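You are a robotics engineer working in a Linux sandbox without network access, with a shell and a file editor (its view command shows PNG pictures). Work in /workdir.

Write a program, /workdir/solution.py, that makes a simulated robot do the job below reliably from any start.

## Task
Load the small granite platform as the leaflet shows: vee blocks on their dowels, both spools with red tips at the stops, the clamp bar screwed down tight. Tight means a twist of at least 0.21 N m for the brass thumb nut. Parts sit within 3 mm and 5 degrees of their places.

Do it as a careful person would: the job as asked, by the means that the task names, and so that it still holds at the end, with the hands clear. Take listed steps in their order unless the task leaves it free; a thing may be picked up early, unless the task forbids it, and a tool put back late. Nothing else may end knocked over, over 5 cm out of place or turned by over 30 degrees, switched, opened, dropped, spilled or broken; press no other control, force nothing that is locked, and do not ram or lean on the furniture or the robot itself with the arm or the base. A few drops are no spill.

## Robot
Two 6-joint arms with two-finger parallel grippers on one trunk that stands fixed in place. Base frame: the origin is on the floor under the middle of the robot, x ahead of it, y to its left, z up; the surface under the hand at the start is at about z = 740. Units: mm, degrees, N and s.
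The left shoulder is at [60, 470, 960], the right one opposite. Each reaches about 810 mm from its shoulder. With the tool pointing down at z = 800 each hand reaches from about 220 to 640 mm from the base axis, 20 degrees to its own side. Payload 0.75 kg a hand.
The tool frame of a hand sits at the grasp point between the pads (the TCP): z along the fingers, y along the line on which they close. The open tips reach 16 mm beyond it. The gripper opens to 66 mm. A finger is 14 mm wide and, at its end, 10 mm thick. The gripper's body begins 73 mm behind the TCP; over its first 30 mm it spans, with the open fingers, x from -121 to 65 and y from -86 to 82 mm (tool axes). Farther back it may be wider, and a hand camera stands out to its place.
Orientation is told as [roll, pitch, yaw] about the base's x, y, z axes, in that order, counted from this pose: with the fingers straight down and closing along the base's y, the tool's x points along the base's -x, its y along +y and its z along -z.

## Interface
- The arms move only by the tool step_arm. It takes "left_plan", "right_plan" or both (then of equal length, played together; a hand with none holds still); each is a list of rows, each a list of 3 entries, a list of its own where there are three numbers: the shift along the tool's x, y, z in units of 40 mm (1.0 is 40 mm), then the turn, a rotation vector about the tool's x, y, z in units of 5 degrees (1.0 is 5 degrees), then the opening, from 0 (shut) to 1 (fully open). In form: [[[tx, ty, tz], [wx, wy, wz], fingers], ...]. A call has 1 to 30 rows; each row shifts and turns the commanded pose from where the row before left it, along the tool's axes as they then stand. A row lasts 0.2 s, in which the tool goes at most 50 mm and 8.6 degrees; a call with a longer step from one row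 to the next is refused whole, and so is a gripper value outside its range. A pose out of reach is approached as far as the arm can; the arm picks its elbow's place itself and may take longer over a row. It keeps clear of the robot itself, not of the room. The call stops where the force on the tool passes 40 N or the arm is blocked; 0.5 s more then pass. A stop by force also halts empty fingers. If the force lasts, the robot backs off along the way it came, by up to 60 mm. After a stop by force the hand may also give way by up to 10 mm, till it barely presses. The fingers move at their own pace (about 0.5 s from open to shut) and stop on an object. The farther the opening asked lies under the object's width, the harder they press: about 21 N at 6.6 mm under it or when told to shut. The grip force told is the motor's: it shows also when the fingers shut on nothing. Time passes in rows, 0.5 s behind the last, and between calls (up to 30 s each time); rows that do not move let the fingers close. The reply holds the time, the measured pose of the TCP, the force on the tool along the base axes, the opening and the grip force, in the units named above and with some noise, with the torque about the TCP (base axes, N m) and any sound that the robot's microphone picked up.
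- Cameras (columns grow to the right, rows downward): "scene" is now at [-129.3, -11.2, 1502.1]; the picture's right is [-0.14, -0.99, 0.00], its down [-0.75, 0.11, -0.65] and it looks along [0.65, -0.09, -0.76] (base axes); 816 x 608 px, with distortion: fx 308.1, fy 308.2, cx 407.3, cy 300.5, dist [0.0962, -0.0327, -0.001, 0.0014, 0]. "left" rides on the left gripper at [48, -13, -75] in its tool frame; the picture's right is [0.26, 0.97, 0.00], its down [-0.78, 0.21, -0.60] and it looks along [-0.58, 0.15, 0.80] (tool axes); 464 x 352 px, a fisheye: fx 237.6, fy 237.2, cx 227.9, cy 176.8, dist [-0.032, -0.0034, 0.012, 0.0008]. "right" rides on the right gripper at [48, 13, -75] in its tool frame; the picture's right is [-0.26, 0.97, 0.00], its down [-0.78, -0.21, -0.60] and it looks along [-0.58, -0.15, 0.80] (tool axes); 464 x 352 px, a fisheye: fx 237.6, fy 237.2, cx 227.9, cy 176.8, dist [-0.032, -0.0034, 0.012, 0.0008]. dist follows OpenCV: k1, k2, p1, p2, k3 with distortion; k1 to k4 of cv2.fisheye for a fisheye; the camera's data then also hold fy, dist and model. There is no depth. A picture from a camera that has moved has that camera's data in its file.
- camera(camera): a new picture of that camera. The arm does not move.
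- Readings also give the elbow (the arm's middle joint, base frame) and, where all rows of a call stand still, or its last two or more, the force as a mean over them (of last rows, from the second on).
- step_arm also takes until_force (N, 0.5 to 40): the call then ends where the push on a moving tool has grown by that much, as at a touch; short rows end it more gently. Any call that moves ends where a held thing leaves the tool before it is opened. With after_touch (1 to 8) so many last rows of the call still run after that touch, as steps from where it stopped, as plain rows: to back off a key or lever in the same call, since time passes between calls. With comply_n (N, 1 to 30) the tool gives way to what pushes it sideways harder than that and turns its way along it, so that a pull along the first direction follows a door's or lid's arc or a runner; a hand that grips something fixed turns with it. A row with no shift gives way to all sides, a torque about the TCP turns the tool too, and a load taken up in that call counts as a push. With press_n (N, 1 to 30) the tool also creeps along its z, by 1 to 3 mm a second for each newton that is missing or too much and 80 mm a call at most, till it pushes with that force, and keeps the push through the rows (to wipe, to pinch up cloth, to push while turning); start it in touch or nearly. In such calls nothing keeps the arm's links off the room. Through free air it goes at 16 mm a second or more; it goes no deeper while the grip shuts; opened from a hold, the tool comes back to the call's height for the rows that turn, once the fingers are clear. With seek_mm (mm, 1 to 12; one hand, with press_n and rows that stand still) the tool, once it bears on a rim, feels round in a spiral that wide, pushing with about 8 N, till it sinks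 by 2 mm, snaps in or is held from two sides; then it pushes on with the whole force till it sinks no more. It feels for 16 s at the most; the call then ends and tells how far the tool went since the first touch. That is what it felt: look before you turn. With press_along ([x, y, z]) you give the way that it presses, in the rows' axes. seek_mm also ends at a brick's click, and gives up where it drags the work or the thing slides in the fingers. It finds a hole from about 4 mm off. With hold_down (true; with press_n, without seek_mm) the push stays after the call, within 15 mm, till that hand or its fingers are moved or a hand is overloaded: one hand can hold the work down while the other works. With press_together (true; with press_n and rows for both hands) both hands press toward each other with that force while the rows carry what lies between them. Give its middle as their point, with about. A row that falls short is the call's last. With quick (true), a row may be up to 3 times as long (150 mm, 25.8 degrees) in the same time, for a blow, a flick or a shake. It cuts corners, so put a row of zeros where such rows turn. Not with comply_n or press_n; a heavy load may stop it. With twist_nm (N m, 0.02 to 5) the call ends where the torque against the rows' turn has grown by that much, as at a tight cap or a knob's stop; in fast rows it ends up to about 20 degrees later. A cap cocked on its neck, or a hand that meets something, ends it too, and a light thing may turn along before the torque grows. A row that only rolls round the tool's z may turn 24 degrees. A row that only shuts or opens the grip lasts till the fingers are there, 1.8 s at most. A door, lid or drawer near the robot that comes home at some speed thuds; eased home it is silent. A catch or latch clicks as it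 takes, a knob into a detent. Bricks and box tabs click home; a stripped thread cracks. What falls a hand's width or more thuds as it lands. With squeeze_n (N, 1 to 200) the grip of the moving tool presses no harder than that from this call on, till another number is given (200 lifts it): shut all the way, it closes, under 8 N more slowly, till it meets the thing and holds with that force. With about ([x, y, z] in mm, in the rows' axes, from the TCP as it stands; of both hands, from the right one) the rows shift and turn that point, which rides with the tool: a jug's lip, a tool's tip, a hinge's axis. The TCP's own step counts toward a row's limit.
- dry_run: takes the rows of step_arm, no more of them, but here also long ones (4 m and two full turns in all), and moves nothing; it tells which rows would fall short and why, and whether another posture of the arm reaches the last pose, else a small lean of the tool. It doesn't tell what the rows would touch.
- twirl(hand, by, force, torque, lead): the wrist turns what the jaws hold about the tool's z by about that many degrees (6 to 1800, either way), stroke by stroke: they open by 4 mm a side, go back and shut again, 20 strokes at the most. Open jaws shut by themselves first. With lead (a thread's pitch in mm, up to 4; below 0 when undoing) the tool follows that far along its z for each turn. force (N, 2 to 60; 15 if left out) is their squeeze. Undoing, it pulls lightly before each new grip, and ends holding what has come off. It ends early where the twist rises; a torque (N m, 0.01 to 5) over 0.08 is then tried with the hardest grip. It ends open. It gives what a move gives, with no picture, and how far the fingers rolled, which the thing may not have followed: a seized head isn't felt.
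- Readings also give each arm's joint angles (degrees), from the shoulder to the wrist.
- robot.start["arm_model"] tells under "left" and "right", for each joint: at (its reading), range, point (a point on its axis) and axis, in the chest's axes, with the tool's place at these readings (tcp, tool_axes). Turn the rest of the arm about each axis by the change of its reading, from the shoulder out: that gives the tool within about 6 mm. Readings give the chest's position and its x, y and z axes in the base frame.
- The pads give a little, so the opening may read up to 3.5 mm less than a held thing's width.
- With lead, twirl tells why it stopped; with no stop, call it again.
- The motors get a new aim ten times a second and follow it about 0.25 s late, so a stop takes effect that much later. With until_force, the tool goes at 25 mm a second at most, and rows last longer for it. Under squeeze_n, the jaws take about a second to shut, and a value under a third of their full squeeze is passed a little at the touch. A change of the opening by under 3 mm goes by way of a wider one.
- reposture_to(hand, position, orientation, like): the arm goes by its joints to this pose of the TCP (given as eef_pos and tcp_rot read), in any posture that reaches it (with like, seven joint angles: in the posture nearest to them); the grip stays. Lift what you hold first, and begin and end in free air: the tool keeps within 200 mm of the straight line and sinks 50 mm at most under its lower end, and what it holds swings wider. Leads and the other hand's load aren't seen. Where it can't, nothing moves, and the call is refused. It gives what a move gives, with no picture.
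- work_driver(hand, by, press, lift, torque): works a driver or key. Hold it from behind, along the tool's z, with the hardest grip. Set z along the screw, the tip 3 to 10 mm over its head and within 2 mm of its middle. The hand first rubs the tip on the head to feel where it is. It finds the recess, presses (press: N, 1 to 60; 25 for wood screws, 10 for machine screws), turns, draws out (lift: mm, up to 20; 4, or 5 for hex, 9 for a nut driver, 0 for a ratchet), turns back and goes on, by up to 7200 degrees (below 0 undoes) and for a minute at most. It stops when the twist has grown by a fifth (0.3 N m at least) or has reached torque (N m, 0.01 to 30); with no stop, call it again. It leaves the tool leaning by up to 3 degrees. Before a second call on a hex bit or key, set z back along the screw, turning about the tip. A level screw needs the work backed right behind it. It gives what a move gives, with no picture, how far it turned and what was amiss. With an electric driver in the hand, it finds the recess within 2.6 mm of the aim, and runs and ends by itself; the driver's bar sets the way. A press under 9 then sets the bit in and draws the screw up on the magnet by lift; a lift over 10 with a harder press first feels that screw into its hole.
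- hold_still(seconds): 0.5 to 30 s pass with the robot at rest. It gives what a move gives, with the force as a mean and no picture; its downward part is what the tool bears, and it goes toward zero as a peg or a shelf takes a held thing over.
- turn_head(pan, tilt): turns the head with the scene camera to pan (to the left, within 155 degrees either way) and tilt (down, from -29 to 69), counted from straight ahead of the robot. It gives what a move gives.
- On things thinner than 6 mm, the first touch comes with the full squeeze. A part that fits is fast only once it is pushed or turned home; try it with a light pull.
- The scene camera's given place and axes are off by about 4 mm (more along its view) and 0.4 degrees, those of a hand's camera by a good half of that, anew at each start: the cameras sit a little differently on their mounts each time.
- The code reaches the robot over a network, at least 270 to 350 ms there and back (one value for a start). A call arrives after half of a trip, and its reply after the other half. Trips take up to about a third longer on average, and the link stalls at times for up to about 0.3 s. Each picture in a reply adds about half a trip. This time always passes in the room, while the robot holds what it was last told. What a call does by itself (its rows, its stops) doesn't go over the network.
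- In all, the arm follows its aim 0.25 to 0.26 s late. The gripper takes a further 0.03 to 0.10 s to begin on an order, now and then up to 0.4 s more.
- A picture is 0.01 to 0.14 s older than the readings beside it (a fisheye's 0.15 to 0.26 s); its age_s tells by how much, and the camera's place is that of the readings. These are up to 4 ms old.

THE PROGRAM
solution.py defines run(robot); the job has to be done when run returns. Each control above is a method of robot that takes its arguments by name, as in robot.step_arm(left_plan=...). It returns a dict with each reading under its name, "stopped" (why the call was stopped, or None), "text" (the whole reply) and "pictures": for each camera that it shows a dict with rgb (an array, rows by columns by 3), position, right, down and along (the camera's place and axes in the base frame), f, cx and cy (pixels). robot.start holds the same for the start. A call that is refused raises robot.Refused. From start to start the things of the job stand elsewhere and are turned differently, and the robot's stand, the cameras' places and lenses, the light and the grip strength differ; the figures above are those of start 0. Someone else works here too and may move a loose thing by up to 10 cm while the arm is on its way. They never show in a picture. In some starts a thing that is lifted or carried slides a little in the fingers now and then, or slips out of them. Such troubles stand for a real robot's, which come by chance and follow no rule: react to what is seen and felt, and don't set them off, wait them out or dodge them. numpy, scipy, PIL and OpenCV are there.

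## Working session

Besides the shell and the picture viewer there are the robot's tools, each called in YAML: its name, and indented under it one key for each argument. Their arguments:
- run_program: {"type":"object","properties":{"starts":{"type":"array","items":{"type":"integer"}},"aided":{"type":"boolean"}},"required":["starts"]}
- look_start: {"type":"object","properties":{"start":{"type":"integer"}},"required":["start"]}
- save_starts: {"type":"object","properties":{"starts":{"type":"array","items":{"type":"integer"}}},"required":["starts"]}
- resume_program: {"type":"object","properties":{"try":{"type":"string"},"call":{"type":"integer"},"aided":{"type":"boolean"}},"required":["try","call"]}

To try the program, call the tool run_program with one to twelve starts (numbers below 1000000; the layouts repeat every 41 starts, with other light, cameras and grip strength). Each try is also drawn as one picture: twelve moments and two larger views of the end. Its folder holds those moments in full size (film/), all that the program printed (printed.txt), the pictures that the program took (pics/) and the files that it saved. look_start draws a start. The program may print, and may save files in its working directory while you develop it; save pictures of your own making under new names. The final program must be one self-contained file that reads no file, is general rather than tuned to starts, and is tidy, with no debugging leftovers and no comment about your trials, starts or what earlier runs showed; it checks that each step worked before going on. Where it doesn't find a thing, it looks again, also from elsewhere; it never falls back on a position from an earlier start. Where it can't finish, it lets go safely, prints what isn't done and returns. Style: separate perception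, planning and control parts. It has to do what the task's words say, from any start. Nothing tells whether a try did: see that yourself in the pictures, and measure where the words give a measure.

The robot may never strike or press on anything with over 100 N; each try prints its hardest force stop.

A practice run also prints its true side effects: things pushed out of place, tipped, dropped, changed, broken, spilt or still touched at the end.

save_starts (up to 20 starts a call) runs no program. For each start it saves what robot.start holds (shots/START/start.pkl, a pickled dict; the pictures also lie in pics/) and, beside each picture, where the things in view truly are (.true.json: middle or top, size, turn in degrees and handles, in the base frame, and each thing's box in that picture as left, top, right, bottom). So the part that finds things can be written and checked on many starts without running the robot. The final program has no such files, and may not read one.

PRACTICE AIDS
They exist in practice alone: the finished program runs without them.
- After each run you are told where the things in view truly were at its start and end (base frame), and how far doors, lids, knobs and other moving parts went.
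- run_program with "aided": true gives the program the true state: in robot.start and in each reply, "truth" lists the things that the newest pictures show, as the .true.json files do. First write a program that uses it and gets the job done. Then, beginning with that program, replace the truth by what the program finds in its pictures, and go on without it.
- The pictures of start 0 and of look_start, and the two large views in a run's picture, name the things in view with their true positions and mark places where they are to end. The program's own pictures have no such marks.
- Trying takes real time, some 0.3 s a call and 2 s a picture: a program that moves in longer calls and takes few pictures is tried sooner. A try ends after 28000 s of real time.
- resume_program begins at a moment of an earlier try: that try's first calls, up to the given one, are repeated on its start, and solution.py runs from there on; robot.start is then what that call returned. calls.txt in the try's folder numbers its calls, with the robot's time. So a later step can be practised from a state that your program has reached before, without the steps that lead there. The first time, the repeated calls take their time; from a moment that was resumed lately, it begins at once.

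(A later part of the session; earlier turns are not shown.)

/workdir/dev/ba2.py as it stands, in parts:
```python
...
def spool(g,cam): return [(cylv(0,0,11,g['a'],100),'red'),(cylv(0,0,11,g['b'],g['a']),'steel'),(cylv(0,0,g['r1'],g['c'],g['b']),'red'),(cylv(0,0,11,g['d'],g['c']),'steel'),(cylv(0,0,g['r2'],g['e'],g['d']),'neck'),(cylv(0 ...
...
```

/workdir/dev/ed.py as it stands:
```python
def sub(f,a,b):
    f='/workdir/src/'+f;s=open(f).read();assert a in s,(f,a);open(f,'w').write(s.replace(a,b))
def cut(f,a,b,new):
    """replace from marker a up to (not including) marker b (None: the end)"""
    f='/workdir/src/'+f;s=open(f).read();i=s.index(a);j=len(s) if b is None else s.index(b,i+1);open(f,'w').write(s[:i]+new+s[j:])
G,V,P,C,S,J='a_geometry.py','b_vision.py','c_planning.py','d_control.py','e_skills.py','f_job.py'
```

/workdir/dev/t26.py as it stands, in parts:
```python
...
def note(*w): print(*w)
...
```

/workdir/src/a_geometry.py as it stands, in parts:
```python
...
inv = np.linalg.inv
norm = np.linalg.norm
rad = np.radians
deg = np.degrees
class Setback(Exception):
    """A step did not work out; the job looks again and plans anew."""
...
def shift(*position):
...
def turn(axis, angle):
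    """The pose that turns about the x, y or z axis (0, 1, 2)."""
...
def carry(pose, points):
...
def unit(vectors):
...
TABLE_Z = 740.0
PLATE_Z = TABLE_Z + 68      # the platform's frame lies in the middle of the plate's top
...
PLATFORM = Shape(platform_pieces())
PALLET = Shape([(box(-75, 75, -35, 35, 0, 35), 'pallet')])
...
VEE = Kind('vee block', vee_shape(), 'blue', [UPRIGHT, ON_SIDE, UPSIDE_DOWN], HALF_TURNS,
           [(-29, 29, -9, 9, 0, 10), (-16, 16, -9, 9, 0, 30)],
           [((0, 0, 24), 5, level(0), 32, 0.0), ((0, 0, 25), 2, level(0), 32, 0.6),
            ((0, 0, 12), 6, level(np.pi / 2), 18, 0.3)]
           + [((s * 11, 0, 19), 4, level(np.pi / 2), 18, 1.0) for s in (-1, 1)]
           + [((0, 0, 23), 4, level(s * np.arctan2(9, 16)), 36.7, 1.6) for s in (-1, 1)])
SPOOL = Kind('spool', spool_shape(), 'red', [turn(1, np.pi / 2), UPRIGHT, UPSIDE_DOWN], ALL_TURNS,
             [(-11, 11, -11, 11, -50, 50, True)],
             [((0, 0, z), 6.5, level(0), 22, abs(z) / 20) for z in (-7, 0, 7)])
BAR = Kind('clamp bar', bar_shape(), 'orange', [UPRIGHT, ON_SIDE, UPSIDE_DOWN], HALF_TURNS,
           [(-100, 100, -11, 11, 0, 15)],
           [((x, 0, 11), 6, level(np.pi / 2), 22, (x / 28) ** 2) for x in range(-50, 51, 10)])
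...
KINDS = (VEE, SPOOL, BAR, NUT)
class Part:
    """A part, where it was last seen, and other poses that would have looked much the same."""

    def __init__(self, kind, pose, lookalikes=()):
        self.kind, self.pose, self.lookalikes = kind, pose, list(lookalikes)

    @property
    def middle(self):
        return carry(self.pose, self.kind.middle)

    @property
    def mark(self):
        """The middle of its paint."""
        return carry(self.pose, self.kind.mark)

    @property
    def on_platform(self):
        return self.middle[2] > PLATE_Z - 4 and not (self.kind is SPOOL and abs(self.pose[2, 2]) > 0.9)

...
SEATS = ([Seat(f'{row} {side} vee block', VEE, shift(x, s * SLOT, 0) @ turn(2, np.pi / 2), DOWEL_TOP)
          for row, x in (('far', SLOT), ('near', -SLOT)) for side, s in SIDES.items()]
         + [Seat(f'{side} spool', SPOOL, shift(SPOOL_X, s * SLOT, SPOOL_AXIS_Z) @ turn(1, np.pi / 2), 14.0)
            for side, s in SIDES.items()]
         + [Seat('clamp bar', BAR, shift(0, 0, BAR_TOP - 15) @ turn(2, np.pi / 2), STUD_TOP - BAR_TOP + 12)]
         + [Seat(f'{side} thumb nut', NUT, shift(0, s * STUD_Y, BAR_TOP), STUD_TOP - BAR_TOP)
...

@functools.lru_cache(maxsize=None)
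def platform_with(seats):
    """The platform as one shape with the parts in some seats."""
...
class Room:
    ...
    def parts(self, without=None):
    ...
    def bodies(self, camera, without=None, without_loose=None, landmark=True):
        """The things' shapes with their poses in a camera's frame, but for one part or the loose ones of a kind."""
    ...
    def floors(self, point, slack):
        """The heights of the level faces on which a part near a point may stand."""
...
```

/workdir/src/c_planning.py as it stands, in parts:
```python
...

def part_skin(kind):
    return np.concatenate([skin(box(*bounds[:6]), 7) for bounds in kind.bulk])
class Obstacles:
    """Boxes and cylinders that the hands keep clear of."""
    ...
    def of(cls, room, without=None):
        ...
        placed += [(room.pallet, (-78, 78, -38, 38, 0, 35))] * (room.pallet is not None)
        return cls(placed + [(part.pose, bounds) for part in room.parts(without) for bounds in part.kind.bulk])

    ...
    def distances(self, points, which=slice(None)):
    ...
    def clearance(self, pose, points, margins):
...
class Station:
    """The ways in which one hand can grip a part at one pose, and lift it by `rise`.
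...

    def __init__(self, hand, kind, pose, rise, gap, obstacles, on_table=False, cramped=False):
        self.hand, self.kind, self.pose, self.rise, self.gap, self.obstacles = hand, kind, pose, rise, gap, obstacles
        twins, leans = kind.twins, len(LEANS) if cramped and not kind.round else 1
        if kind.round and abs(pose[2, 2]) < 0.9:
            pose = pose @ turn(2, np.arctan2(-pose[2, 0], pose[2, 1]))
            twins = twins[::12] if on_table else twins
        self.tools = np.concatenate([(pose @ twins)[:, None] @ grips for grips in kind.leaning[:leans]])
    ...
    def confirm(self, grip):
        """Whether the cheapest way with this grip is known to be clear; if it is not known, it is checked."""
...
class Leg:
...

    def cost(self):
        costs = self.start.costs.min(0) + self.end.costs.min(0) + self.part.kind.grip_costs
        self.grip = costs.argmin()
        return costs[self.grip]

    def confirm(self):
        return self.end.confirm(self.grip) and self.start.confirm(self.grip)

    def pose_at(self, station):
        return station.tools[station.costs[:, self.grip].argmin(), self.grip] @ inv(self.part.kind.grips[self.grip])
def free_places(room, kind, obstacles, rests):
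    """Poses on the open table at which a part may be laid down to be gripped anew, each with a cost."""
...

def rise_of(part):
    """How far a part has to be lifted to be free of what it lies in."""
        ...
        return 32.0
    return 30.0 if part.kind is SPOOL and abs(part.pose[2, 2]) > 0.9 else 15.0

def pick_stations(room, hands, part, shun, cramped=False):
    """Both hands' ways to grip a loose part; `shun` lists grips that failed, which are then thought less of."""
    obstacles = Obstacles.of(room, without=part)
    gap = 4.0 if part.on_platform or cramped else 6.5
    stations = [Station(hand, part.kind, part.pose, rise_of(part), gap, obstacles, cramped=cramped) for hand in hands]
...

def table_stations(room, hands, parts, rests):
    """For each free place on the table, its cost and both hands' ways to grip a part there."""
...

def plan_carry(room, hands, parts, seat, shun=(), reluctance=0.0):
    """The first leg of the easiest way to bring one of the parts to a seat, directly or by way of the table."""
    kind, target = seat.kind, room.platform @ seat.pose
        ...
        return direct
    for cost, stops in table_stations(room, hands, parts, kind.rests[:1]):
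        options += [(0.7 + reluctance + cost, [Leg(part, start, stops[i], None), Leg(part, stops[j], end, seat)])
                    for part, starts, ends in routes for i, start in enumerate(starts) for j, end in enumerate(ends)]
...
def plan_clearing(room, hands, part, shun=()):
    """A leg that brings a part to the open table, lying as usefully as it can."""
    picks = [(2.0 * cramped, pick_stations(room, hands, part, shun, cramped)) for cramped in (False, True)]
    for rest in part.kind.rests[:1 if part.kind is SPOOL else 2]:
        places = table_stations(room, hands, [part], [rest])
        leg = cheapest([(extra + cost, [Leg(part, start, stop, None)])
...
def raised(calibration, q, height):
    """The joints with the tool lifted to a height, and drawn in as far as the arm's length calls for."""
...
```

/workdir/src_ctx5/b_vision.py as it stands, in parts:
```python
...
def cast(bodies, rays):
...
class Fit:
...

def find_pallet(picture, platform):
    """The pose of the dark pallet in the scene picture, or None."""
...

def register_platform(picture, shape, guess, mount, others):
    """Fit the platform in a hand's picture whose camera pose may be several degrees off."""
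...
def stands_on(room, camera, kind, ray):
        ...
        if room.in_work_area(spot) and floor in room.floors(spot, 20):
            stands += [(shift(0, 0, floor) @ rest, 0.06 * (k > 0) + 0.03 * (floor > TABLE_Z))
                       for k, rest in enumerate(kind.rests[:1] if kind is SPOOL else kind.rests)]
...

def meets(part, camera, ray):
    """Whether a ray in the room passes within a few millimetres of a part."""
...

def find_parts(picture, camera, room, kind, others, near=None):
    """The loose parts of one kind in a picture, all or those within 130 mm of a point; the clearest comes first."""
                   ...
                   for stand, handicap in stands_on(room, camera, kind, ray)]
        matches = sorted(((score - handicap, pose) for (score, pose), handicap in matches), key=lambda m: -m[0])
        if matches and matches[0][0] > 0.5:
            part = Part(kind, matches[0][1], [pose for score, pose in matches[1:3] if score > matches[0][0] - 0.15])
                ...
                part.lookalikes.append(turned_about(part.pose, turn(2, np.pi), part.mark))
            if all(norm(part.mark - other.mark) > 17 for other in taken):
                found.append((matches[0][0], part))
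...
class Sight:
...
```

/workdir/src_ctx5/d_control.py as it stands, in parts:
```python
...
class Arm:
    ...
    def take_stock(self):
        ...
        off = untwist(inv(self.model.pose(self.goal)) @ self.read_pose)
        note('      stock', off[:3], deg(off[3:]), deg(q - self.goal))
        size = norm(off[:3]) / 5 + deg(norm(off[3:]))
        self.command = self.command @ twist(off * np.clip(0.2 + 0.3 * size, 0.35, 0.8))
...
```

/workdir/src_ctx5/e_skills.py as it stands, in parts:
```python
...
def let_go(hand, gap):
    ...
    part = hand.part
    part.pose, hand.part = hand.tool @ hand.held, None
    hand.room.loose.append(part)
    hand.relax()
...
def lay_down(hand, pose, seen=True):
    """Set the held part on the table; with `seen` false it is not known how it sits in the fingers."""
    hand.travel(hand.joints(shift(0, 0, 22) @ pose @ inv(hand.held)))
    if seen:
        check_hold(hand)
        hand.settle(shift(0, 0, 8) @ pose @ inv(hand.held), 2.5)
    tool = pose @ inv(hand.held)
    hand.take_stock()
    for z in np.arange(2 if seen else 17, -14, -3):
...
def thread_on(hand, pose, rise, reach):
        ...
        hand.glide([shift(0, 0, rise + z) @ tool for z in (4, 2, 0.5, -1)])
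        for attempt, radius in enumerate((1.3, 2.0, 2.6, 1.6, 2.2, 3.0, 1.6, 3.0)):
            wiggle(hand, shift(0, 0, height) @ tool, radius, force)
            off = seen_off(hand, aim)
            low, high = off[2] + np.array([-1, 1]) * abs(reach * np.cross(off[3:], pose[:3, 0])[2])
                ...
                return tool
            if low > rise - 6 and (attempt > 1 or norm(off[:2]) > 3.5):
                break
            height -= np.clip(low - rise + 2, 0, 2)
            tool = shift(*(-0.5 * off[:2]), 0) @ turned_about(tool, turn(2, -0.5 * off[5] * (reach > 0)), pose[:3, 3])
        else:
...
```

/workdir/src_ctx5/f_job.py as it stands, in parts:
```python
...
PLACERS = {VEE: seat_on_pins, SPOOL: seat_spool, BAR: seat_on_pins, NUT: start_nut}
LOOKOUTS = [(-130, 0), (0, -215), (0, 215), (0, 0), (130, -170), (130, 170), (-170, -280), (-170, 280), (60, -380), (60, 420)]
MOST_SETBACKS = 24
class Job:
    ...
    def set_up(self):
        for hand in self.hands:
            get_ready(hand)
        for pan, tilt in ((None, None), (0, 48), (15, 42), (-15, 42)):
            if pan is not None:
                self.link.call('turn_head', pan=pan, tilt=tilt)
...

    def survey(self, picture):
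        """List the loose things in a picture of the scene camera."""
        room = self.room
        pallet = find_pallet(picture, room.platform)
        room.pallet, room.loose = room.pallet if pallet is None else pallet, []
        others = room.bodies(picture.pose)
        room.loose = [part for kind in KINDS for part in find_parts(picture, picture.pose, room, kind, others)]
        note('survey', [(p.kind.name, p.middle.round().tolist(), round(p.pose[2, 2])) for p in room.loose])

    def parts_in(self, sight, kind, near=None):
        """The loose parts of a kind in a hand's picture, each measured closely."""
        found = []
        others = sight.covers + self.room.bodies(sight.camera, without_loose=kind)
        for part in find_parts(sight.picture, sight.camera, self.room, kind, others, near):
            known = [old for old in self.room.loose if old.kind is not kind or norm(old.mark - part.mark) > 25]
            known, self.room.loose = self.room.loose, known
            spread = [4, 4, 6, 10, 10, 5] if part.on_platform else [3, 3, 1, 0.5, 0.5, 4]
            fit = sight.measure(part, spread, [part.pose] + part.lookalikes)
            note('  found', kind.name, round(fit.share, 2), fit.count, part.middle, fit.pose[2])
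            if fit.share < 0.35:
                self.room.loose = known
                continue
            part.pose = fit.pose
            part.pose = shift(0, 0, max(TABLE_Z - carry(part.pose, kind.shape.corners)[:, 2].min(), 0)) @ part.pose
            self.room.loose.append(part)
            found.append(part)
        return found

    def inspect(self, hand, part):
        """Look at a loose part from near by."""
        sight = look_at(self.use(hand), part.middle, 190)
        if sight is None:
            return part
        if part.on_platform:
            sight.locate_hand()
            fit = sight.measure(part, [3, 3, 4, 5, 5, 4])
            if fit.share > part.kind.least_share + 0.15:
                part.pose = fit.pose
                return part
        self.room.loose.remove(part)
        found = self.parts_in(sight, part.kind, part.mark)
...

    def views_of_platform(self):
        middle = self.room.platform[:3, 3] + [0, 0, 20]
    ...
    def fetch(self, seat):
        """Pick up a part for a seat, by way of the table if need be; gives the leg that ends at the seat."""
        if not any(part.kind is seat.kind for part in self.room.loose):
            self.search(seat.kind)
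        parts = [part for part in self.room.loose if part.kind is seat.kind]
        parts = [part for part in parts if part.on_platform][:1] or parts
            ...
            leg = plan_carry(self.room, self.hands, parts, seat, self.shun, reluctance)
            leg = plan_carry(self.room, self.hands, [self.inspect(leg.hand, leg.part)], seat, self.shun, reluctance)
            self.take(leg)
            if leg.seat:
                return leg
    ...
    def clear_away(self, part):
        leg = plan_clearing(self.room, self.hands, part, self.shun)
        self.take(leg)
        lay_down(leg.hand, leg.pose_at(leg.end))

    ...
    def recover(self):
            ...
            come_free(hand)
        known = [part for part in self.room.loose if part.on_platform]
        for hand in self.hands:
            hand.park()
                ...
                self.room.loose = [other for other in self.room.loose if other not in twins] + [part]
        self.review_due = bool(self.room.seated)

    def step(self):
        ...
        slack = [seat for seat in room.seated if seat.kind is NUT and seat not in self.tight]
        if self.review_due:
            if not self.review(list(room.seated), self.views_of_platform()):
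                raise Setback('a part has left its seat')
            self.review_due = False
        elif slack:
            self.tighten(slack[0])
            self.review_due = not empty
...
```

```bash
cd /workdir; cat > /tmp/e2.py <<'E'
exec(open('/workdir/dev/ed.py').read())
# planner speed
sub(P,"""        self.hand, self.kind, self.pose, self.rise, self.gap, self.obstacles = hand, kind, pose, rise, gap, obstacles
        twins, leans""","""        self.hand, self.kind, self.pose, self.rise, self.gap, self.obstacles = hand, kind, pose, rise, gap, obstacles
        self.on_table = on_table
        twins, leans""")
cut(P,"    def cost(self):\n        costs = self.start","    def confirm(self):\n        return self.end","""    def cost(self):
        \"\"\"The cost of the best grip; places on the open table are many, and are not checked for room yet.\"\"\"
        while True:
            costs = self.start.costs.min(0) + self.end.costs.min(0) + self.part.kind.grip_costs
            self.grip = costs.argmin()
            if np.isinf(costs[self.grip]) or all(s.confirm(self.grip) for s in (self.end, self.start) if not s.on_table):
                return costs[self.grip]

""")
sub(P,"""        return cls(placed + [(part.pose, bounds) for part in room.parts(without) for bounds in part.kind.bulk])""",
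"""        for part in room.parts(without):
            placed += [(part.pose, bounds) for bounds in part.kind.bulk]
            placed += [(part.pose, (-18, 18, -18, 18, 20, 58, True))] * part.in_pocket
        return cls(placed)""")
sub(P,"    return 30.0 if part.kind is SPOOL and abs(part.pose[2, 2]) > 0.9 else 15.0","    return 30.0 if part.in_pocket else 15.0")
sub(G,"""    @property
    def on_platform(self):
        return self.middle[2] > PLATE_Z - 4 and not (self.kind is SPOOL and abs(self.pose[2, 2]) > 0.9)
""","""    @property
    def in_pocket(self):
        return bool(self.kind is SPOOL and abs(self.pose[2, 2]) > 0.9)

    @property
    def on_platform(self):
        return self.middle[2] > PLATE_Z - 6 and not self.in_pocket

    def could_be(self, other):
        return self.kind is other.kind and norm(self.mark - other.mark) < max(25, 0.6 * self.kind.radius)
""")
sub(G,"""        self.kind, self.pose, self.lookalikes = kind, pose, list(lookalikes)
""","""        self.kind, self.pose, self.lookalikes = kind, pose, list(lookalikes)
        self.seen_closely = False
""")
sub(G,"""    @property
    def landmark(self):""","""    def lacks(self, kind):
        \"\"\"Whether a part of this kind is not accounted for.\"\"\"
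        return sum(part.kind is kind for part in self.parts()) < sum(seat.kind is kind for seat in SEATS)

    @property
    def landmark(self):""")
# perception
sub(V,"0.06 * (k > 0) + 0.03 * (floor > TABLE_Z))","0.06 * (k > 0) + 0.08 * (floor > TABLE_Z))")
sub(V,"""        matches = sorted(((score - handicap, pose) for (score, pose), handicap in matches), key=lambda m: -m[0])
""","""        matches = sorted(((score - handicap, pose) for (score, pose), handicap in matches if is_borne(room, Part(kind, pose))),
                         key=lambda m: -m[0])
""")
sub(V,"""def meets(part, camera, ray):""","""def is_borne(room, part):
    \"\"\"Whether a part that seems to lie on the platform has its middle over it.\"\"\"
    return not part.on_platform or max(room.floors(part.middle, 0), default=TABLE_Z) > TABLE_Z


def meets(part, camera, ray):""")
sub(V,"""            if all(norm(part.mark - other.mark) > 17""","""            if kind is BAR:
                part.lookalikes += [part.pose @ shift(x, 0, 0) for x in (-45, -30, -15, 15, 30, 45)]
            if all(norm(part.mark - other.mark) > 17""")
cut(V,"def find_pallet(","def register_platform",'''def find_pallet(picture, platform, spools):
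    """The pose of the dark pallet in the scene picture, or None; two `spools` in its pockets tell it best."""
    if len(spools) == 2 and 60 < norm(spools[0].middle - spools[1].middle) < 80:
        a, b = (spool.middle for spool in spools)
        pose = shift(*(a + b)[:2] / 2, TABLE_Z) @ turn(2, np.arctan2(*(a - b)[1::-1]))
        fallback = pose
    else:
        places = grid_of(np.arange(200, platform[0, 3] + 60, 11.0), np.arange(-400, 500, 11.0), TABLE_Z)
        places = places[(np.abs(places - platform[:3, 3])[:, :2] > [120, 180]).any(1)]
        _, pose = search_pattern(picture, rim(90, 62, 17, 7), rim(66, 24, 30, 7), 0.5, places, rad(np.arange(0, 180, 15)))
        fallback = None
    seen = inv(picture.pose) @ pose
    fit = Fit(picture, PALLET, seen, [(PLATFORM, inv(picture.pose) @ platform)], seen,
              [8, 8, 0.01, 0.01, 0.01, 8], (5, 3, 2), 2.0)
    return picture.pose @ fit.pose if fit.share > 0.6 else fallback


''')
# job
cut(J,"    def survey(self, picture):","    def views_of_platform",'''    def survey(self, picture):
        """List the loose things anew from a picture of the scene camera.

        That camera tells heights badly and does not see behind things: there, what a hand has seen still counts.
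        """
        room, camera = self.room, picture.pose
        known, room.loose = [part for part in room.loose if part.seen_closely], []
        others = room.bodies(camera)
        for part in [part for kind in KINDS for part in find_parts(picture, camera, room, kind, others)]:
            same = [old for old in known if old.kind is part.kind and meets(old, camera, unit(part.mark - camera[:3, 3]))]
            known = [old for old in known if old not in same]
            room.loose.append(same[0] if same and (same[0].on_platform or part.on_platform) else part)
        pallet = find_pallet(picture, room.platform, [part for part in room.loose if part.in_pocket])
        room.pallet = room.pallet if pallet is None else pallet
        for part in known:
            if room.lacks(part.kind) and is_hidden(part, camera, others):
                room.loose.append(part)
        note('survey', [(p.kind.name, p.middle.round().tolist(), round(p.pose[2, 2])) for p in room.loose],
             None if room.pallet is None else room.pallet[:2, 3])

    def parts_in(self, sight, kind, near=None):
        """Find the loose parts of a kind in a hand's picture, measure each closely and keep it on the list."""
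        room, found = self.room, []
        others = sight.covers + room.bodies(sight.camera, without_loose=kind)
        for seen in find_parts(sight.picture, sight.camera, room, kind, others, near):
            part = next((old for old in room.loose if old not in found and old.could_be(seen)), seen)
            spread = [4, 4, 6, 10, 10, 5] if seen.on_platform else [3, 3, 1, 0.5, 0.5, 4]
            fit = sight.measure(part, spread, [seen.pose] + seen.lookalikes + [part.pose] * (part is not seen))
            note('  found', kind.name, round(fit.share, 2), fit.count, seen.middle, carry(fit.pose, kind.middle), fit.pose[2])
            if fit.share > 0.35:
                part.pose = shift(0, 0, max(TABLE_Z - carry(fit.pose, kind.shape.corners)[:, 2].min(), 0)) @ fit.pose
                part.seen_closely = True
                room.loose += [part] * (part is seen)
                found.append(part)
        return found

    def inspect(self, hand, part):
        """Measure a loose part from near by."""
        sight = look_at(self.use(hand), part.middle, 190)
        if sight is None:
            return
        if part.on_platform:
            sight.locate_hand()
            fit = sight.measure(part, [3, 3, 4, 5, 5, 4])
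            if fit.share > part.kind.least_share + 0.15:
                part.pose, part.seen_closely = fit.pose, True
                return
        if part not in self.parts_in(sight, part.kind, part.mark):
            self.room.loose.remove(part)
            raise Setback(f'the {part.kind.name} is not where it was')

    def search(self, kind):
        """Look round the platform with the hands' cameras for parts that the scene camera does not show."""
        for x, y in LOOKOUTS:
            point = carry(self.room.platform, [x, y, TABLE_Z - PLATE_Z])
            sight = look_at(self.use(self.nearest(point)), point, 260)
            if sight is not None:
                self.parts_in(sight, kind)
            if not self.room.lacks(kind):
                return
        raise Setback(f'a {kind.name} is not to be found')

''')
sub(V,"""def find_parts(picture,""",'''def is_hidden(part, camera, others):
    """Whether other things cover much of a part."""
    corners = carry(inv(camera) @ part.pose, part.kind.shape.corners[::3])
    return (cast(others, unit(corners))[0] < norm(corners, axis=1) - 5).mean() > 0.25


def find_parts(picture,''')
sub(J,"LOOKOUTS = [(-130, 0), (0, -215), (0, 215), (0, 0), (130, -170), (130, 170), (-170, -280), (-170, 280), (60, -380), (60, 420)]",
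"LOOKOUTS = [(20, -200), (20, 200), (0, 0), (-130, 0), (130, -170), (130, 170), (-170, -280), (-170, 280), (60, -380), (60, 420)]")
sub(J,"""        if not any(part.kind is seat.kind for part in self.room.loose):
            self.search(seat.kind)
""","")
sub(J,"""            leg = plan_carry(self.room, self.hands, [self.inspect(leg.hand, leg.part)], seat, self.shun, reluctance)
""","""            self.inspect(leg.hand, leg.part)
            leg = plan_carry(self.room, self.hands, [leg.part], seat, self.shun, reluctance)
""")
sub(J,"""        leg = plan_clearing(self.room, self.hands, part, self.shun)
        self.take(leg)
""","""        self.inspect(self.nearest(part.middle), part)
        leg = plan_clearing(self.room, self.hands, part, self.shun)
        self.take(leg)
""")
cut(J,"        known = [part for part in self.room.loose if part.on_platform]\n","        self.review_due = bool(self.room.seated)","""        for hand in self.hands:
            hand.park()
        self.survey(self.link.picture('scene'))
""")
sub(J,"""        elif slack:
""","""        elif lacking:
            self.search(lacking[0])
        elif slack:
""")
sub(J,"""        if self.review_due:
            if not self.review(list""","""        lacking = [kind for kind in KINDS if room.lacks(kind)]
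        if self.review_due:
            if not self.review(list""")
sub(S,"""    part.pose, hand.part = hand.tool @ hand.held, None
""","""    part.pose, part.seen_closely, hand.part = hand.tool @ hand.held, True, None
""")
sub(S,"""        for attempt, radius in enumerate((1.3, 2.0, 2.6, 1.6, 2.2, 3.0, 1.6, 3.0)):
            wiggle(hand, shift(0, 0, height) @ tool, radius, force)
""","""        high = rise
        for attempt, radius in enumerate((1.3, 2.0, 2.6, 1.6, 2.2, 3.0, 1.6, 3.0)):
            wiggle(hand, shift(0, 0, height) @ tool, 1.0 if high < rise - 2.2 else radius, force)
""")
sub(S,"""            if low > rise - 6 and (attempt > 1 or norm(off[:2]) > 3.5):
                break
            height -= np.clip(low - rise + 2, 0, 2)
""","""            if low > rise - 6 and high > rise - 2.2 and (attempt > 1 or norm(off[:2]) > 3.5):
                break
            height -= 2 if high < rise - 2.2 else np.clip(low - rise + 2, 0, 2)
""")
sub(C,"""        note('      stock', off[:3], deg(off[3:]), deg(q - self.goal))
""","""        note('      stock', off[:3], deg(off[3:]), deg(q - self.goal), self.side, 'J', (deg([q, self.goal, self.slack, self.friction(q)]).round(2).tolist()))
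""")
E
python3 /tmp/e2.py; cat dev/t26.py | head -30;  (timeout 500 python3 dev/t29.py bar 0 13 > /tmp/o1 &  timeout 500 python3 dev/t8.py 7 8 9 > /tmp/o2; wait); cat /tmp/o1; echo; cat /tmp/o2
```

```text
exec(open('dev/lib.py').read())
def note(*w): print(*w)
for run,call,ck,side in (('18',175,149,0),('8',183,156,0),('8',201,198,0),('8',263,235,1),('0',391,388,1),('0',343,314,1),('18',208,208,None),('0',367,367,None),('0',381,381,None),('8',196,196,None),('8',346,346,None),('2',355,355,None)):
    run='021_start'+run;job=load_ck(run,ck);pic=pic_of(run,call);print(run,call)
    job.room.loose=[p for p in job.room.loose if p.kind is not SPOOL]
    if side is None: job.survey(pic)
    else:
        h=job.hands[side];h.calibration.local=np.eye(4);job.parts_in(Sight(pic,h.calibration,66,job.room),SPOOL)
(595, -40) [-137.   20.] 98 gap 21 left cost 8.0 gap 6.5 lean 0 tilt 19  2.6s
(595, -40) [-107. -219.] 89 gap 4 right cost 5.8 gap 6.5 lean 0 tilt 50 SEAT 2.0s
(595, -40) [-122. -165.] 104 gap 23 right cost 5.8 gap 6.5 lean 0 tilt 50 SEAT 2.3s
(495, 10) [ -38. -196.] 6 gap 24 right cost 1.2 gap 6.5 lean 0 tilt 29 SEAT 0.0s
(545, 10) [-110.   15.] 90 gap 7 FAIL 11.5s
(595, 53) [-197.   27.] -11 gap 6 left cost 5.8 gap 6.5 lean 0 tilt 45 SEAT 3.5s
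(595, -40) [-140. -181.] 75 gap 13 right cost 5.8 gap 6.5 lean 0 tilt 50 SEAT 2.3s
(595, -40) [   4. -183.] 12 gap 3 right cost 6.0 gap 6.5 lean 0 tilt 50 SEAT 2.2s
(545, -40) [ -13. -257.] 76 gap 6 right cost 1.2 gap 6.5 lean 0 tilt 35 SEAT 0.0s
(545, 10) [-194.   82.] -20 gap 6 left cost 3.4 gap 6.5 lean 0 tilt 35 SEAT 2.6s
(595, 53) [-129.  -23.] 79 gap 9 right cost 8.4 gap 6.5 lean 0 tilt 19  3.0s
(545, 110) [-127.   67.] 89 gap 24 left cost 2.9 gap 4.0 lean 8 tilt 8  6.6s
(495, -40) [-115. -260.] 85 gap 12 right cost 0.3 gap 6.5 lean 0 tilt 19 SEAT 0.0s

start 7 [535. 106.]
    far left vee block left pinch 0 ang 25 tilt 25 24 left 257 70 cam up cost 1.3 SEAT way 3 0.7 0.2
    far right vee block left pinch 0 ang 30 tilt 29 29 left 263 33 cam up cost 1.9 SEAT way 3 0.4 0.2
    near left vee block left pinch 0 ang 0 tilt 0 0 left 75 52  cost 0.0 SEAT way 3 0.0 0.2
    near right vee block left pinch 0 ang 10 tilt 10 9 left 199 35  cost 0.1 SEAT way 3 0.0 0.2
    left spool left pinch 1 ang 300 tilt 59 30 left 158 59 cam up cost 3.4 [498. 490.] way 3 3.0 0.2
    left spool left pinch 1 ang 265 tilt 5 4 left 182 34  cost 0.0 SEAT way 3 0.1 0.3
    right spool left pinch 1 ang 300 tilt 59 30 left 160 59 cam up cost 3.5 [498. 490.] way 3 2.3 0.2
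    right spool left pinch 1 ang 260 tilt 10 17 left 200 36  cost 0.2 SEAT way 3 0.1 0.3
    clamp bar left pinch 4 ang 355 tilt 17 4 left 102 153  cost 5.9 [498. 490.] way 3 11.5 0.6
    clamp bar left pinch 6 ang 15 tilt 14 14 left 202 36 cam up cost 0.3 SEAT way 3 0.0 0.3
    left thumb nut right pinch 0 ang 0 tilt 0 0 left 161 125  cost 1.9 [354. -86.] way 2 1.7 0.0
    left thumb nut left pinch 0 ang 20 tilt 19 19 left 48 107 cam up cost 0.4 SEAT way 3 0.0 0.2
    right thumb nut right pinch 0 ang 325 tilt 35 34 left 77 36  cost 1.0 SEAT way 2 0.0 0.1
start 8 [547. -44.]
    far left vee block left pinch 1 ang 300 tilt 59 59 left 225 19  cost 7.0 SEAT way 3 3.5 0.3
    far right vee block left pinch 5 ang 300 tilt 59 59 left 171 14  cost 18.8 SEAT way 3 2.2 0.3
    near left vee block left pinch 0 ang 325 tilt 35 34 left 37 24  cost 1.9 SEAT way 3 0.3 0.4
    near right vee block left pinch 0 ang 0 tilt 0 0 left 210 111  cost 4.5 [534. 340.] way 2 2.1 0.1
    near right vee block left pinch 5 ang 315 tilt 45 44 left 182 28  cost 3.5 SEAT way 3 1.5 0.2
    left spool left pinch 1 ang 50 tilt 50 40 left 124 297  cost 4.7 [438. 316.] way 3 3.6 0.1
    left spool left pinch 1 ang 125 tilt 35 37 left 89 38 cam up cost 1.2 SEAT way 3 0.1 0.2
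    right spool right pinch 1 ang 300 tilt 59 30 left 198 59 cam up cost 4.8 [ 510. -284.] way 3 2.2 0.1
    right spool right pinch 1 ang 110 tilt 19 19 left 149 33 cam up cost 0.3 SEAT way 3 0.0 0.2
    clamp bar right pinch 6 ang 35 tilt 35 35 left 268 33 cam up cost 1.2 SEAT way 2 0.4 0.2
    left thumb nut right pinch 0 ang 315 tilt 45 45 left 164 41  cost 1.6 SEAT way 3 0.1 0.2
    right thumb nut right pinch 0 ang 10 tilt 10 10 left 169 35  cost 0.1 SEAT way 2 0.0 0.1
start 9 [596.  52.]
    far left vee block left pinch 0 ang 315 tilt 45 45 left 301 33  cost 5.1 SEAT way 3 2.7 0.2
    far right vee block left pinch 5 ang 310 tilt 50 50 left 277 29  cost 4.3 SEAT way 3 2.0 0.3
    near left vee block left pinch 0 ang 335 tilt 24 25 left 113 41  cost 0.5 SEAT way 3 0.1 0.2
    near right vee block left pinch 0 ang 40 tilt 39 40 left 329 23 cam up cost 2.4 SEAT way 3 0.0 0.6
    left spool left pinch 1 ang 45 tilt 45 45 left 162 270  cost 4.6 [487. 316.] way 2 3.2 0.1
    left spool left pinch 0 ang 115 tilt 24 28 left 61 52 cam up cost 1.0 SEAT way 3 0.1 0.2
    right spool left pinch 1 ang 45 tilt 45 45 left 133 270  cost 5.6 [487. 316.] way 3 2.8 0.1
    right spool left pinch 1 ang 115 tilt 24 38 left 68 29 cam up cost 2.1 SEAT way 3 0.2 0.2
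    clamp bar right pinch 5 ang 0 tilt 0 0 left 163 140  cost 7.7 [ 391. -140.] way 2 2.2 0.1
    clamp bar left pinch 0 ang 310 tilt 50 50 left 94 29  cost 5.6 SEAT way 2 2.3 0.2
    left thumb nut left pinch 0 ang 340 tilt 19 20 left 43 33  cost 0.5 SEAT way 2 0.0 0.1
    right thumb nut right pinch 0 ang 320 tilt 40 40 left 116 43  cost 1.3 SEAT way 3 0.0 0.2
```

```bash
cd /workdir; cat > /tmp/e3.py <<'E'
exec(open('/workdir/dev/ed.py').read())
sub(P,'''def rise_of(part):''','''def plate_places(room, obstacles):
    """Poses between the dowels at which one hand may leave a vee block for the other, each with a cost."""
    poses = [room.platform @ shift(0, y, 0) @ turn(2, yaw) for y in (-24, 0, 24) for yaw in rad(np.arange(0, 180, 15))]
    gaps = [obstacles.distances(carry(pose, part_skin(VEE)), slice(3, None)).min() for pose in poses]
    return [(pose, 25 / gap + 0.3) for pose, gap in zip(poses, gaps) if gap > 10]


def rise_of(part):''')
cut(P,"def table_stations(","def plan_carry(",'''def stopovers(hands, kind, obstacles, places):
    """For each free place, its cost and both hands' ways to grip a part there."""
    return [(cost, [Station(hand, kind, pose, rise_of(Part(kind, pose)), 6.5, obstacles, stopover=True) for hand in hands])
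            for pose, cost in places]


''')
sub(P,"""    for cost, stops in table_stations(room, hands, parts, kind.rests[:1]):
""","""    obstacles = Obstacles.of(room, without=parts[0] if len(parts) == 1 else None)
    places = free_places(room, kind, obstacles, kind.rests[:1]) + (plate_places(room, obstacles) if kind is VEE else [])
    for cost, stops in stopovers(hands, kind, obstacles, places):
""")
sub(P,"""    picks = [(2.0 * cramped""","""    obstacles = Obstacles.of(room, without=part)
    picks = [(2.0 * cramped""")
sub(P,"places = table_stations(room, hands, [part], [rest])","places = stopovers(hands, part.kind, obstacles, free_places(room, part.kind, obstacles, [rest]))")
sub(P,"on_table=False","stopover=False")
sub(P,"self.on_table = on_table","self.stopover = stopover")
sub(P,"if on_table else","if stopover else")
sub(P,"if not s.on_table","if not s.stopover")
sub(P,"places on the open table are many, and are not checked for room yet","stopovers are many, and are not checked for room yet")
sub(P,"directly or by way of the table.","directly or by way of a stopover.")
sub(P,"def part_skin(kind):","@functools.lru_cache(maxsize=None)\ndef part_skin(kind):")
sub(S,"""    if seen:
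        check_hold(hand)
        hand.settle(""","""    if seen:
        sight = check_hold(hand)
        if Part(hand.part.kind, pose).on_platform:
            sight.locate_hand()
        hand.settle(""")
sub(S,'"""Set the held part on the table; with','"""Set the held part down on a level face; with')
E
python3 /tmp/e3.py;  (timeout 560 python3 dev/t8.py 8 1 0 3 14 5 > /tmp/o1 &  timeout 560 python3 dev/t8.py 2 4 6 11 15 13 > /tmp/o2; wait); cat /tmp/o1 /tmp/o2 | grep "start\|vee"
```

```text
start 8 [547. -44.]
    far left vee block left pinch 0 ang 315 tilt 45 44 left 229 36  cost 6.8 [547. -20.] way 3 4.1 0.3
    far left vee block right pinch 6 ang 40 tilt 39 40 left 59 39 cam up cost 3.0 SEAT way 1 1.8 0.0
    far right vee block left pinch 5 ang 40 tilt 40 39 left 339 28 cam up cost 7.6 [547. -44.] way 3 3.3 0.2
    far right vee block right pinch 0 ang 30 tilt 29 29 left 33 34 cam up cost 2.0 SEAT way 1 0.2 0.0
    near left vee block left pinch 0 ang 325 tilt 35 34 left 37 24  cost 1.9 SEAT way 3 0.2 0.5
    near right vee block left pinch 5 ang 310 tilt 50 49 left 157 40  cost 4.1 SEAT way 3 1.9 0.2
start 1 [594. -38.]
    far left vee block left pinch 0 ang 305 tilt 55 55 left 116 31  cost 10.1 [594. -14.] way 4 2.4 0.3
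    far left vee block right pinch 6 ang 310 tilt 50 50 left 42 21  cost 5.2 SEAT way 1 1.4 0.0
    far right vee block left pinch 5 ang 305 tilt 55 55 left 105 33  cost 11.6 [594. -38.] way 3 2.7 0.3
    far right vee block right pinch 1 ang 300 tilt 60 60 left 48 51  cost 5.1 SEAT way 1 1.8 0.0
    near left vee block left pinch 5 ang 325 tilt 35 35 left 134 35  cost 2.7 SEAT way 2 2.7 0.5
    near right vee block left pinch 2 ang 325 tilt 35 35 left 43 148  cost 7.0 [581. 322.] way 3 1.9 0.1
    near right vee block left pinch 5 ang 305 tilt 55 55 left 211 28  cost 4.5 SEAT way 3 2.0 0.3
start 0 [494. -37.]
    far left vee block right pinch 6 ang 330 tilt 30 30 left 32 34  cost 2.7 SEAT way 3 6.3 0.1
    far right vee block right pinch 1 ang 20 tilt 19 20 left 35 41 cam up cost 3.5 SEAT way 2 4.5 0.4
    near left vee block left pinch 0 ang 20 tilt 19 20 left 203 33 cam up cost 0.3 SEAT way 3 0.0 0.4
    near right vee block left pinch 0 ang 5 tilt 4 4 left 90 182  cost 2.1 [313. 107.] way 3 2.1 0.1
    near right vee block right pinch 0 ang 340 tilt 19 20 left 32 87  cost 0.6 SEAT way 3 0.1 0.1
start 3 [501. -36.]
    far left vee block right pinch 2 ang 340 tilt 19 19 left 51 91  cost 4.7 [ 536. -252.] way 3 5.8 0.3
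    far left vee block right pinch 6 ang 30 tilt 29 29 left 158 35 cam up cost 2.4 SEAT way 3 0.0 0.2
    far right vee block left pinch 0 ang 0 tilt 0 0 left 241 149  cost 3.2 [296.  84.] way 2 4.6 0.0
    far right vee block right pinch 0 ang 25 tilt 25 24 left 68 49 cam up cost 1.4 SEAT way 3 0.2 0.2
    near left vee block left pinch 0 ang 20 tilt 19 19 left 106 30 cam up cost 0.4 SEAT way 3 0.1 0.3
    near right vee block left pinch 2 ang 320 tilt 40 39 left 101 28  cost 1.9 SEAT way 3 0.1 0.3
start 14 [546. -33.]
    far left vee block left pinch 0 ang 335 tilt 24 24 left 152 47  cost 5.4 [ 341. -105.] way 3 3.9 0.3
    far left vee block right pinch 6 ang 40 tilt 40 40 left 153 31 cam up cost 3.0 SEAT way 3 2.4 0.2
    far right vee block left pinch 0 ang 335 tilt 24 24 left 173 47  cost 4.7 [ 341. -105.] way 3 4.1 0.3
    far right vee block right pinch 0 ang 30 tilt 29 30 left 211 26 cam up cost 2.3 SEAT way 3 0.3 0.3
    near left vee block left pinch 0 ang 325 tilt 35 35 left 182 33  cost 1.0 SEAT way 3 0.3 0.4
    near right vee block left pinch 2 ang 335 tilt 24 24 left 116 32  cost 3.1 [ 365. -105.] way 3 2.3 0.2
    near right vee block right pinch 0 ang 15 tilt 14 15 left 169 42 cam up cost 0.2 SEAT way 2 0.1 0.1
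start 5 [496. -34.]
    far left vee block left pinch 5 ang 335 tilt 24 25 left 272 20  cost 3.7 SEAT way 3 5.5 0.3
    far right vee block right pinch 2 ang 340 tilt 19 19 left 35 298  cost 3.7 [ 315. -370.] way 3 4.2 0.3
    far right vee block right pinch 0 ang 25 tilt 25 25 left 246 51 cam up cost 1.3 SEAT way 3 0.1 0.2
    near left vee block left pinch 0 ang 20 tilt 19 20 left 191 34 cam up cost 0.3 SEAT way 3 0.1 0.4
    near right vee block left pinch 0 ang 0 tilt 0 0 left 76 129  cost 2.0 [339.  86.] way 3 2.4 0.5
    near right vee block right pinch 0 ang 345 tilt 14 15 left 35 73  cost 0.4 SEAT way 3 0.1 0.2
start 2 [539.  14.]
    far left vee block left pinch 5 ang 335 tilt 24 24 left 230 22  cost 3.4 SEAT way 3 4.3 0.4
    far right vee block left pinch 5 ang 315 tilt 45 44 left 132 31  cost 3.4 SEAT way 3 3.1 0.3
    near left vee block left pinch 0 ang 15 tilt 14 14 left 140 34 cam up cost 0.2 SEAT way 2 0.2 0.2
    near right vee block left pinch 2 ang 320 tilt 40 39 left 113 35  cost 1.7 SEAT way 3 0.1 0.6
start 4 [548.  11.]
    far left vee block left pinch 1 ang 300 tilt 59 60 left 187 61  cost 4.9 SEAT way 3 3.6 0.2
    far right vee block left pinch 5 ang 310 tilt 50 50 left 227 35  cost 4.1 SEAT way 2 2.6 0.1
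    near left vee block left pinch 0 ang 20 tilt 19 20 left 315 37 cam up cost 0.3 SEAT way 2 0.1 0.1
    near right vee block left pinch 5 ang 30 tilt 29 30 left 33 34 cam up cost 2.7 SEAT way 3 1.9 0.2
start 6 [500.  15.]
    far left vee block left pinch 0 ang 25 tilt 25 25 left 114 34 cam up cost 1.3 SEAT way 3 0.4 0.1
    far right vee block left pinch 5 ang 35 tilt 35 35 left 256 35 cam up cost 2.6 SEAT way 3 4.7 0.4
    near left vee block left pinch 0 ang 5 tilt 4 5 left 301 36  cost 0.0 SEAT way 2 0.1 0.1
    near right vee block left pinch 0 ang 30 tilt 29 30 left 232 29 cam up cost 0.9 SEAT way 3 0.0 0.3
start 11 [505. -41.]
    far left vee block right pinch 6 ang 330 tilt 30 30 left 88 30  cost 2.4 SEAT way 3 1.1 0.2
    far right vee block left pinch 0 ang 0 tilt 0 0 left 312 110  cost 2.9 [324.  55.] way 2 3.5 0.1
    far right vee block right pinch 0 ang 25 tilt 25 25 left 89 49 cam up cost 1.3 SEAT way 3 0.3 0.2
    near left vee block left pinch 0 ang 25 tilt 25 25 left 152 34 cam up cost 0.5 SEAT way 3 0.1 0.3
    near right vee block left pinch 3 ang 320 tilt 40 39 left 151 30  cost 2.4 SEAT way NO WAY 0.1 0.6
start 15 [497. -37.]
    far left vee block left pinch 5 ang 335 tilt 24 25 left 142 16  cost 4.4 SEAT way 3 6.4 0.2
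    far right vee block left pinch 5 ang 310 tilt 50 50 left 159 30  cost 4.6 SEAT way 3 5.1 0.3
    near left vee block left pinch 0 ang 20 tilt 19 20 left 161 31 cam up cost 0.4 SEAT way 2 1.1 0.1
    near right vee block left pinch 2 ang 320 tilt 40 39 left 161 30  cost 1.8 SEAT way 3 0.4 0.2
start 13 [546.  14.]
    far left vee block left pinch 5 ang 335 tilt 24 25 left 237 16  cost 4.5 SEAT way 3 4.3 0.4
    far right vee block left pinch 5 ang 315 tilt 45 45 left 200 27  cost 3.7 SEAT way 3 3.3 0.3
    near left vee block left pinch 0 ang 15 tilt 14 15 left 285 29 cam up cost 0.3 SEAT way 3 0.3 0.3
    near right vee block left pinch 2 ang 320 tilt 40 39 left 80 28  cost 1.9 SEAT way 3 0.0 0.4
```

```bash
cd /workdir; grep -n -B6 -A8 "no clear way" runs/022_start1/log.txt | grep -v stock | sed 's/  */ /g' | cut -c1-170; cat > dev/t30.py <<'E'
src=open('dev/t8.py').read()
exec(src.split("if __name__")[0])
_pw=plan_way
def plan_way(hand,obstacles,start,goal,points,margins):
    try: return _pw(hand,obstacles,start,goal,points,margins)
    except Setback:
        c=hand.calibration
        print(deg(start),deg(goal),c.tool(start)[:3,3],c.tool(goal)[:3,3],[obstacles.clearance(c.tool(q),points,margins) for q in (start,goal)])
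        for h in (850,915,1010):
            a,b=raised(c,start,h),raised(c,goal,h)
            for u,v in ((start,a),(a,b),(b,goal)):
                print(h,[int(obstacles.clearance(c.tool(u+(v-u)*s),points,margins)) for s in np.linspace(0,1,15)],c.tool(v)[:3,3])
        raise
exec("if __name__"+src.split("if __name__")[1])
E
python3 dev/t30.py 11 | head -24
```

```text
711-[419 990.3] . step_arm left 1 [483.4 -51.2 763.7] F [-6.7 12.1 3.2] T [1.5 0.6 0.7] o 43.2 0.0 
712-[420 992.5] . step_arm left 3 [483.5 -52.5 764.6] F [-0.5 0.9 3.8] T [1.3 1.3 1.4] o 29.0 30.0 
713-[420 992.5] gripped 29.0 of 30 30.0
715-[421 993.9] . step_arm left 3 [483.2 -52.8 776.3] F [ 7.6 -11.8 -6. ] T [-2. -0.3 -0.8] o 29.0 29.7 
716-[422 993.9] held 29.0 moved [0.7 0.1 0.5] [-0.1 -1.1 1.1] F [ 7.6 -11.8 -6. ]
717:[422 993.9] SETBACK no clear way for the left hand
718-[423 996.8] . step_arm left 5 [483.3 -54.5 808.9] F [ 8.3 -12.5 -5.3] T [-1.5 -0.9 -0.7] o 29.0 29.5 
720-[425 999.8] . step_arm left 5 [480.8 -55.4 890.5] F [ 6.7 -9.8 -2.8] T [-0.3 -0.1 -0.1] o 29.0 29.7 
722-[426 1002.8] . step_arm left 11 [530.5 224.8 888.6] F [ 8.2 -7.6 -2.9] T [-1.7 -0.1 -1. ] o 29.0 29.1 
724-[427 1004.9] . step_arm left 6 [529.3 224. 787.5] F [ 0.6 -1.5 1. ] T [1. 1. 1.6] o 29.0 29.2 
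725-[428 1004.9] held 29.0 moved [ 0.2 -0.1 -0.2] [-0. -0.3 0.2] F [ 0.6 -1.5 1. ]
start 11 [505. -41.]
    far left vee block right pinch 6 ang 330 tilt 30 30 left 88 30  cost 2.4 SEAT way 3 1.4 0.3
    far right vee block left pinch 0 ang 0 tilt 0 0 left 312 110  cost 2.9 [324.  55.] way 2 4.4 0.1
    far right vee block right pinch 0 ang 25 tilt 25 25 left 89 49 cam up cost 1.3 SEAT way 3 0.2 0.1
    near left vee block left pinch 0 ang 25 tilt 25 25 left 152 34 cam up cost 0.5 SEAT way 3 0.1 0.3
[-23.12  40.49  94.29 -54.11  51.13 116.54] [-44.83  56.02  47.29 -35.53  52.05  61.62] [450.27 166.38 784.92] [466.61 -63.18 855.92] [np.float64(9.576760572574074), np.float64(2.126390484981756)]
850 [9, 9, 9, 8, 8, 8, 8, 8, 8, 8, 10, 13, 16, 18, 18] [450.27 166.38 850.  ]
850 [18, 18, 18, 8, 7, 7, 1, -3, -10, -8, -8, -8, -5, 0, 2] [466.61 -63.18 855.92]
850 [2, 2, 2, 2, 2, 2, 2, 2, 2, 2, 2, 2, 2, 2, 2] [466.61 -63.18 855.92]
915 [9, 8, 7, 7, 6, 8, 15, 18, 18, 18, 18, 18, 18, 18, 18] [450.27 166.38 915.  ]
915 [18, 18, 18, 18, 18, 18, 15, 11, 8, 13, 18, 18, 18, 18, 18] [466.61 -63.18 915.  ]
915 [18, 18, 18, 18, 18, 18, 18, 18, 18, 18, 18, 14, 10, 6, 2] [466.61 -63.18 855.92]
1010 [9, 6, 4, 7, 18, 18, 18, 18, 18, 18, 18, 18, 18, 18, 18] [ 450.27  166.38 1010.  ]
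1010 [18, 18, 18, 18, 18, 18, 18, 18, 18, 18, 18, 18, 18, 18, 18] [ 453.75  -50.4  1010.  ]
1010 [18, 18, 18, 18, 18, 18, 18, 18, 18, 18, 18, 18, 18, 13, 2] [466.61 -63.18 855.92]
    near right vee block left pinch 3 ang 320 tilt 40 39 left 151 30  cost 2.4 SEAT way NO WAY 0.1 0.7
    left spool left pinch 1 ang 50 tilt 50 40 left 104 267  cost 4.3 [468. 319.] way 3 4.4 0.2
    left spool left pinch 0 ang 115 tilt 24 28 left 86 53 cam up cost 1.0 SEAT way 3 0.2 0.2
    right spool right pinch 1 ang 50 tilt 50 40 left 313 269  cost 4.0 [ 444. -257.] way 3 2.5 0.2
    right spool right pinch 1 ang 100 tilt 10 10 left 132 35  cost 0.1 SEAT way 3 0.0 0.1
    clamp bar right pinch 6 ang 20 tilt 19 20 left 162 35 cam up cost 0.5 SEAT way 3 0.0 0.2
[ 58.07  33.62 107.92 -54.21  43.34 118.41] [50.22 49.24 48.37 -4.29 47.59  7.43] [ 381.88 -163.66  778.11] [502.11  43.85 907.11] [np.float64(7.222467905870303), np.float64(2.0988730210822144)]
850 [7, 6, 6, 6, 5, 5, 5, 5, 5, 7, 11, 15, 18, 18, 18] [ 381.88 -163.66  850.  ]
850 [18, 18, 18, 18, 18, 10, 0, -1, 1, -5, 0, -7, -1, -3, 2] [502.11  43.85 907.11]
```

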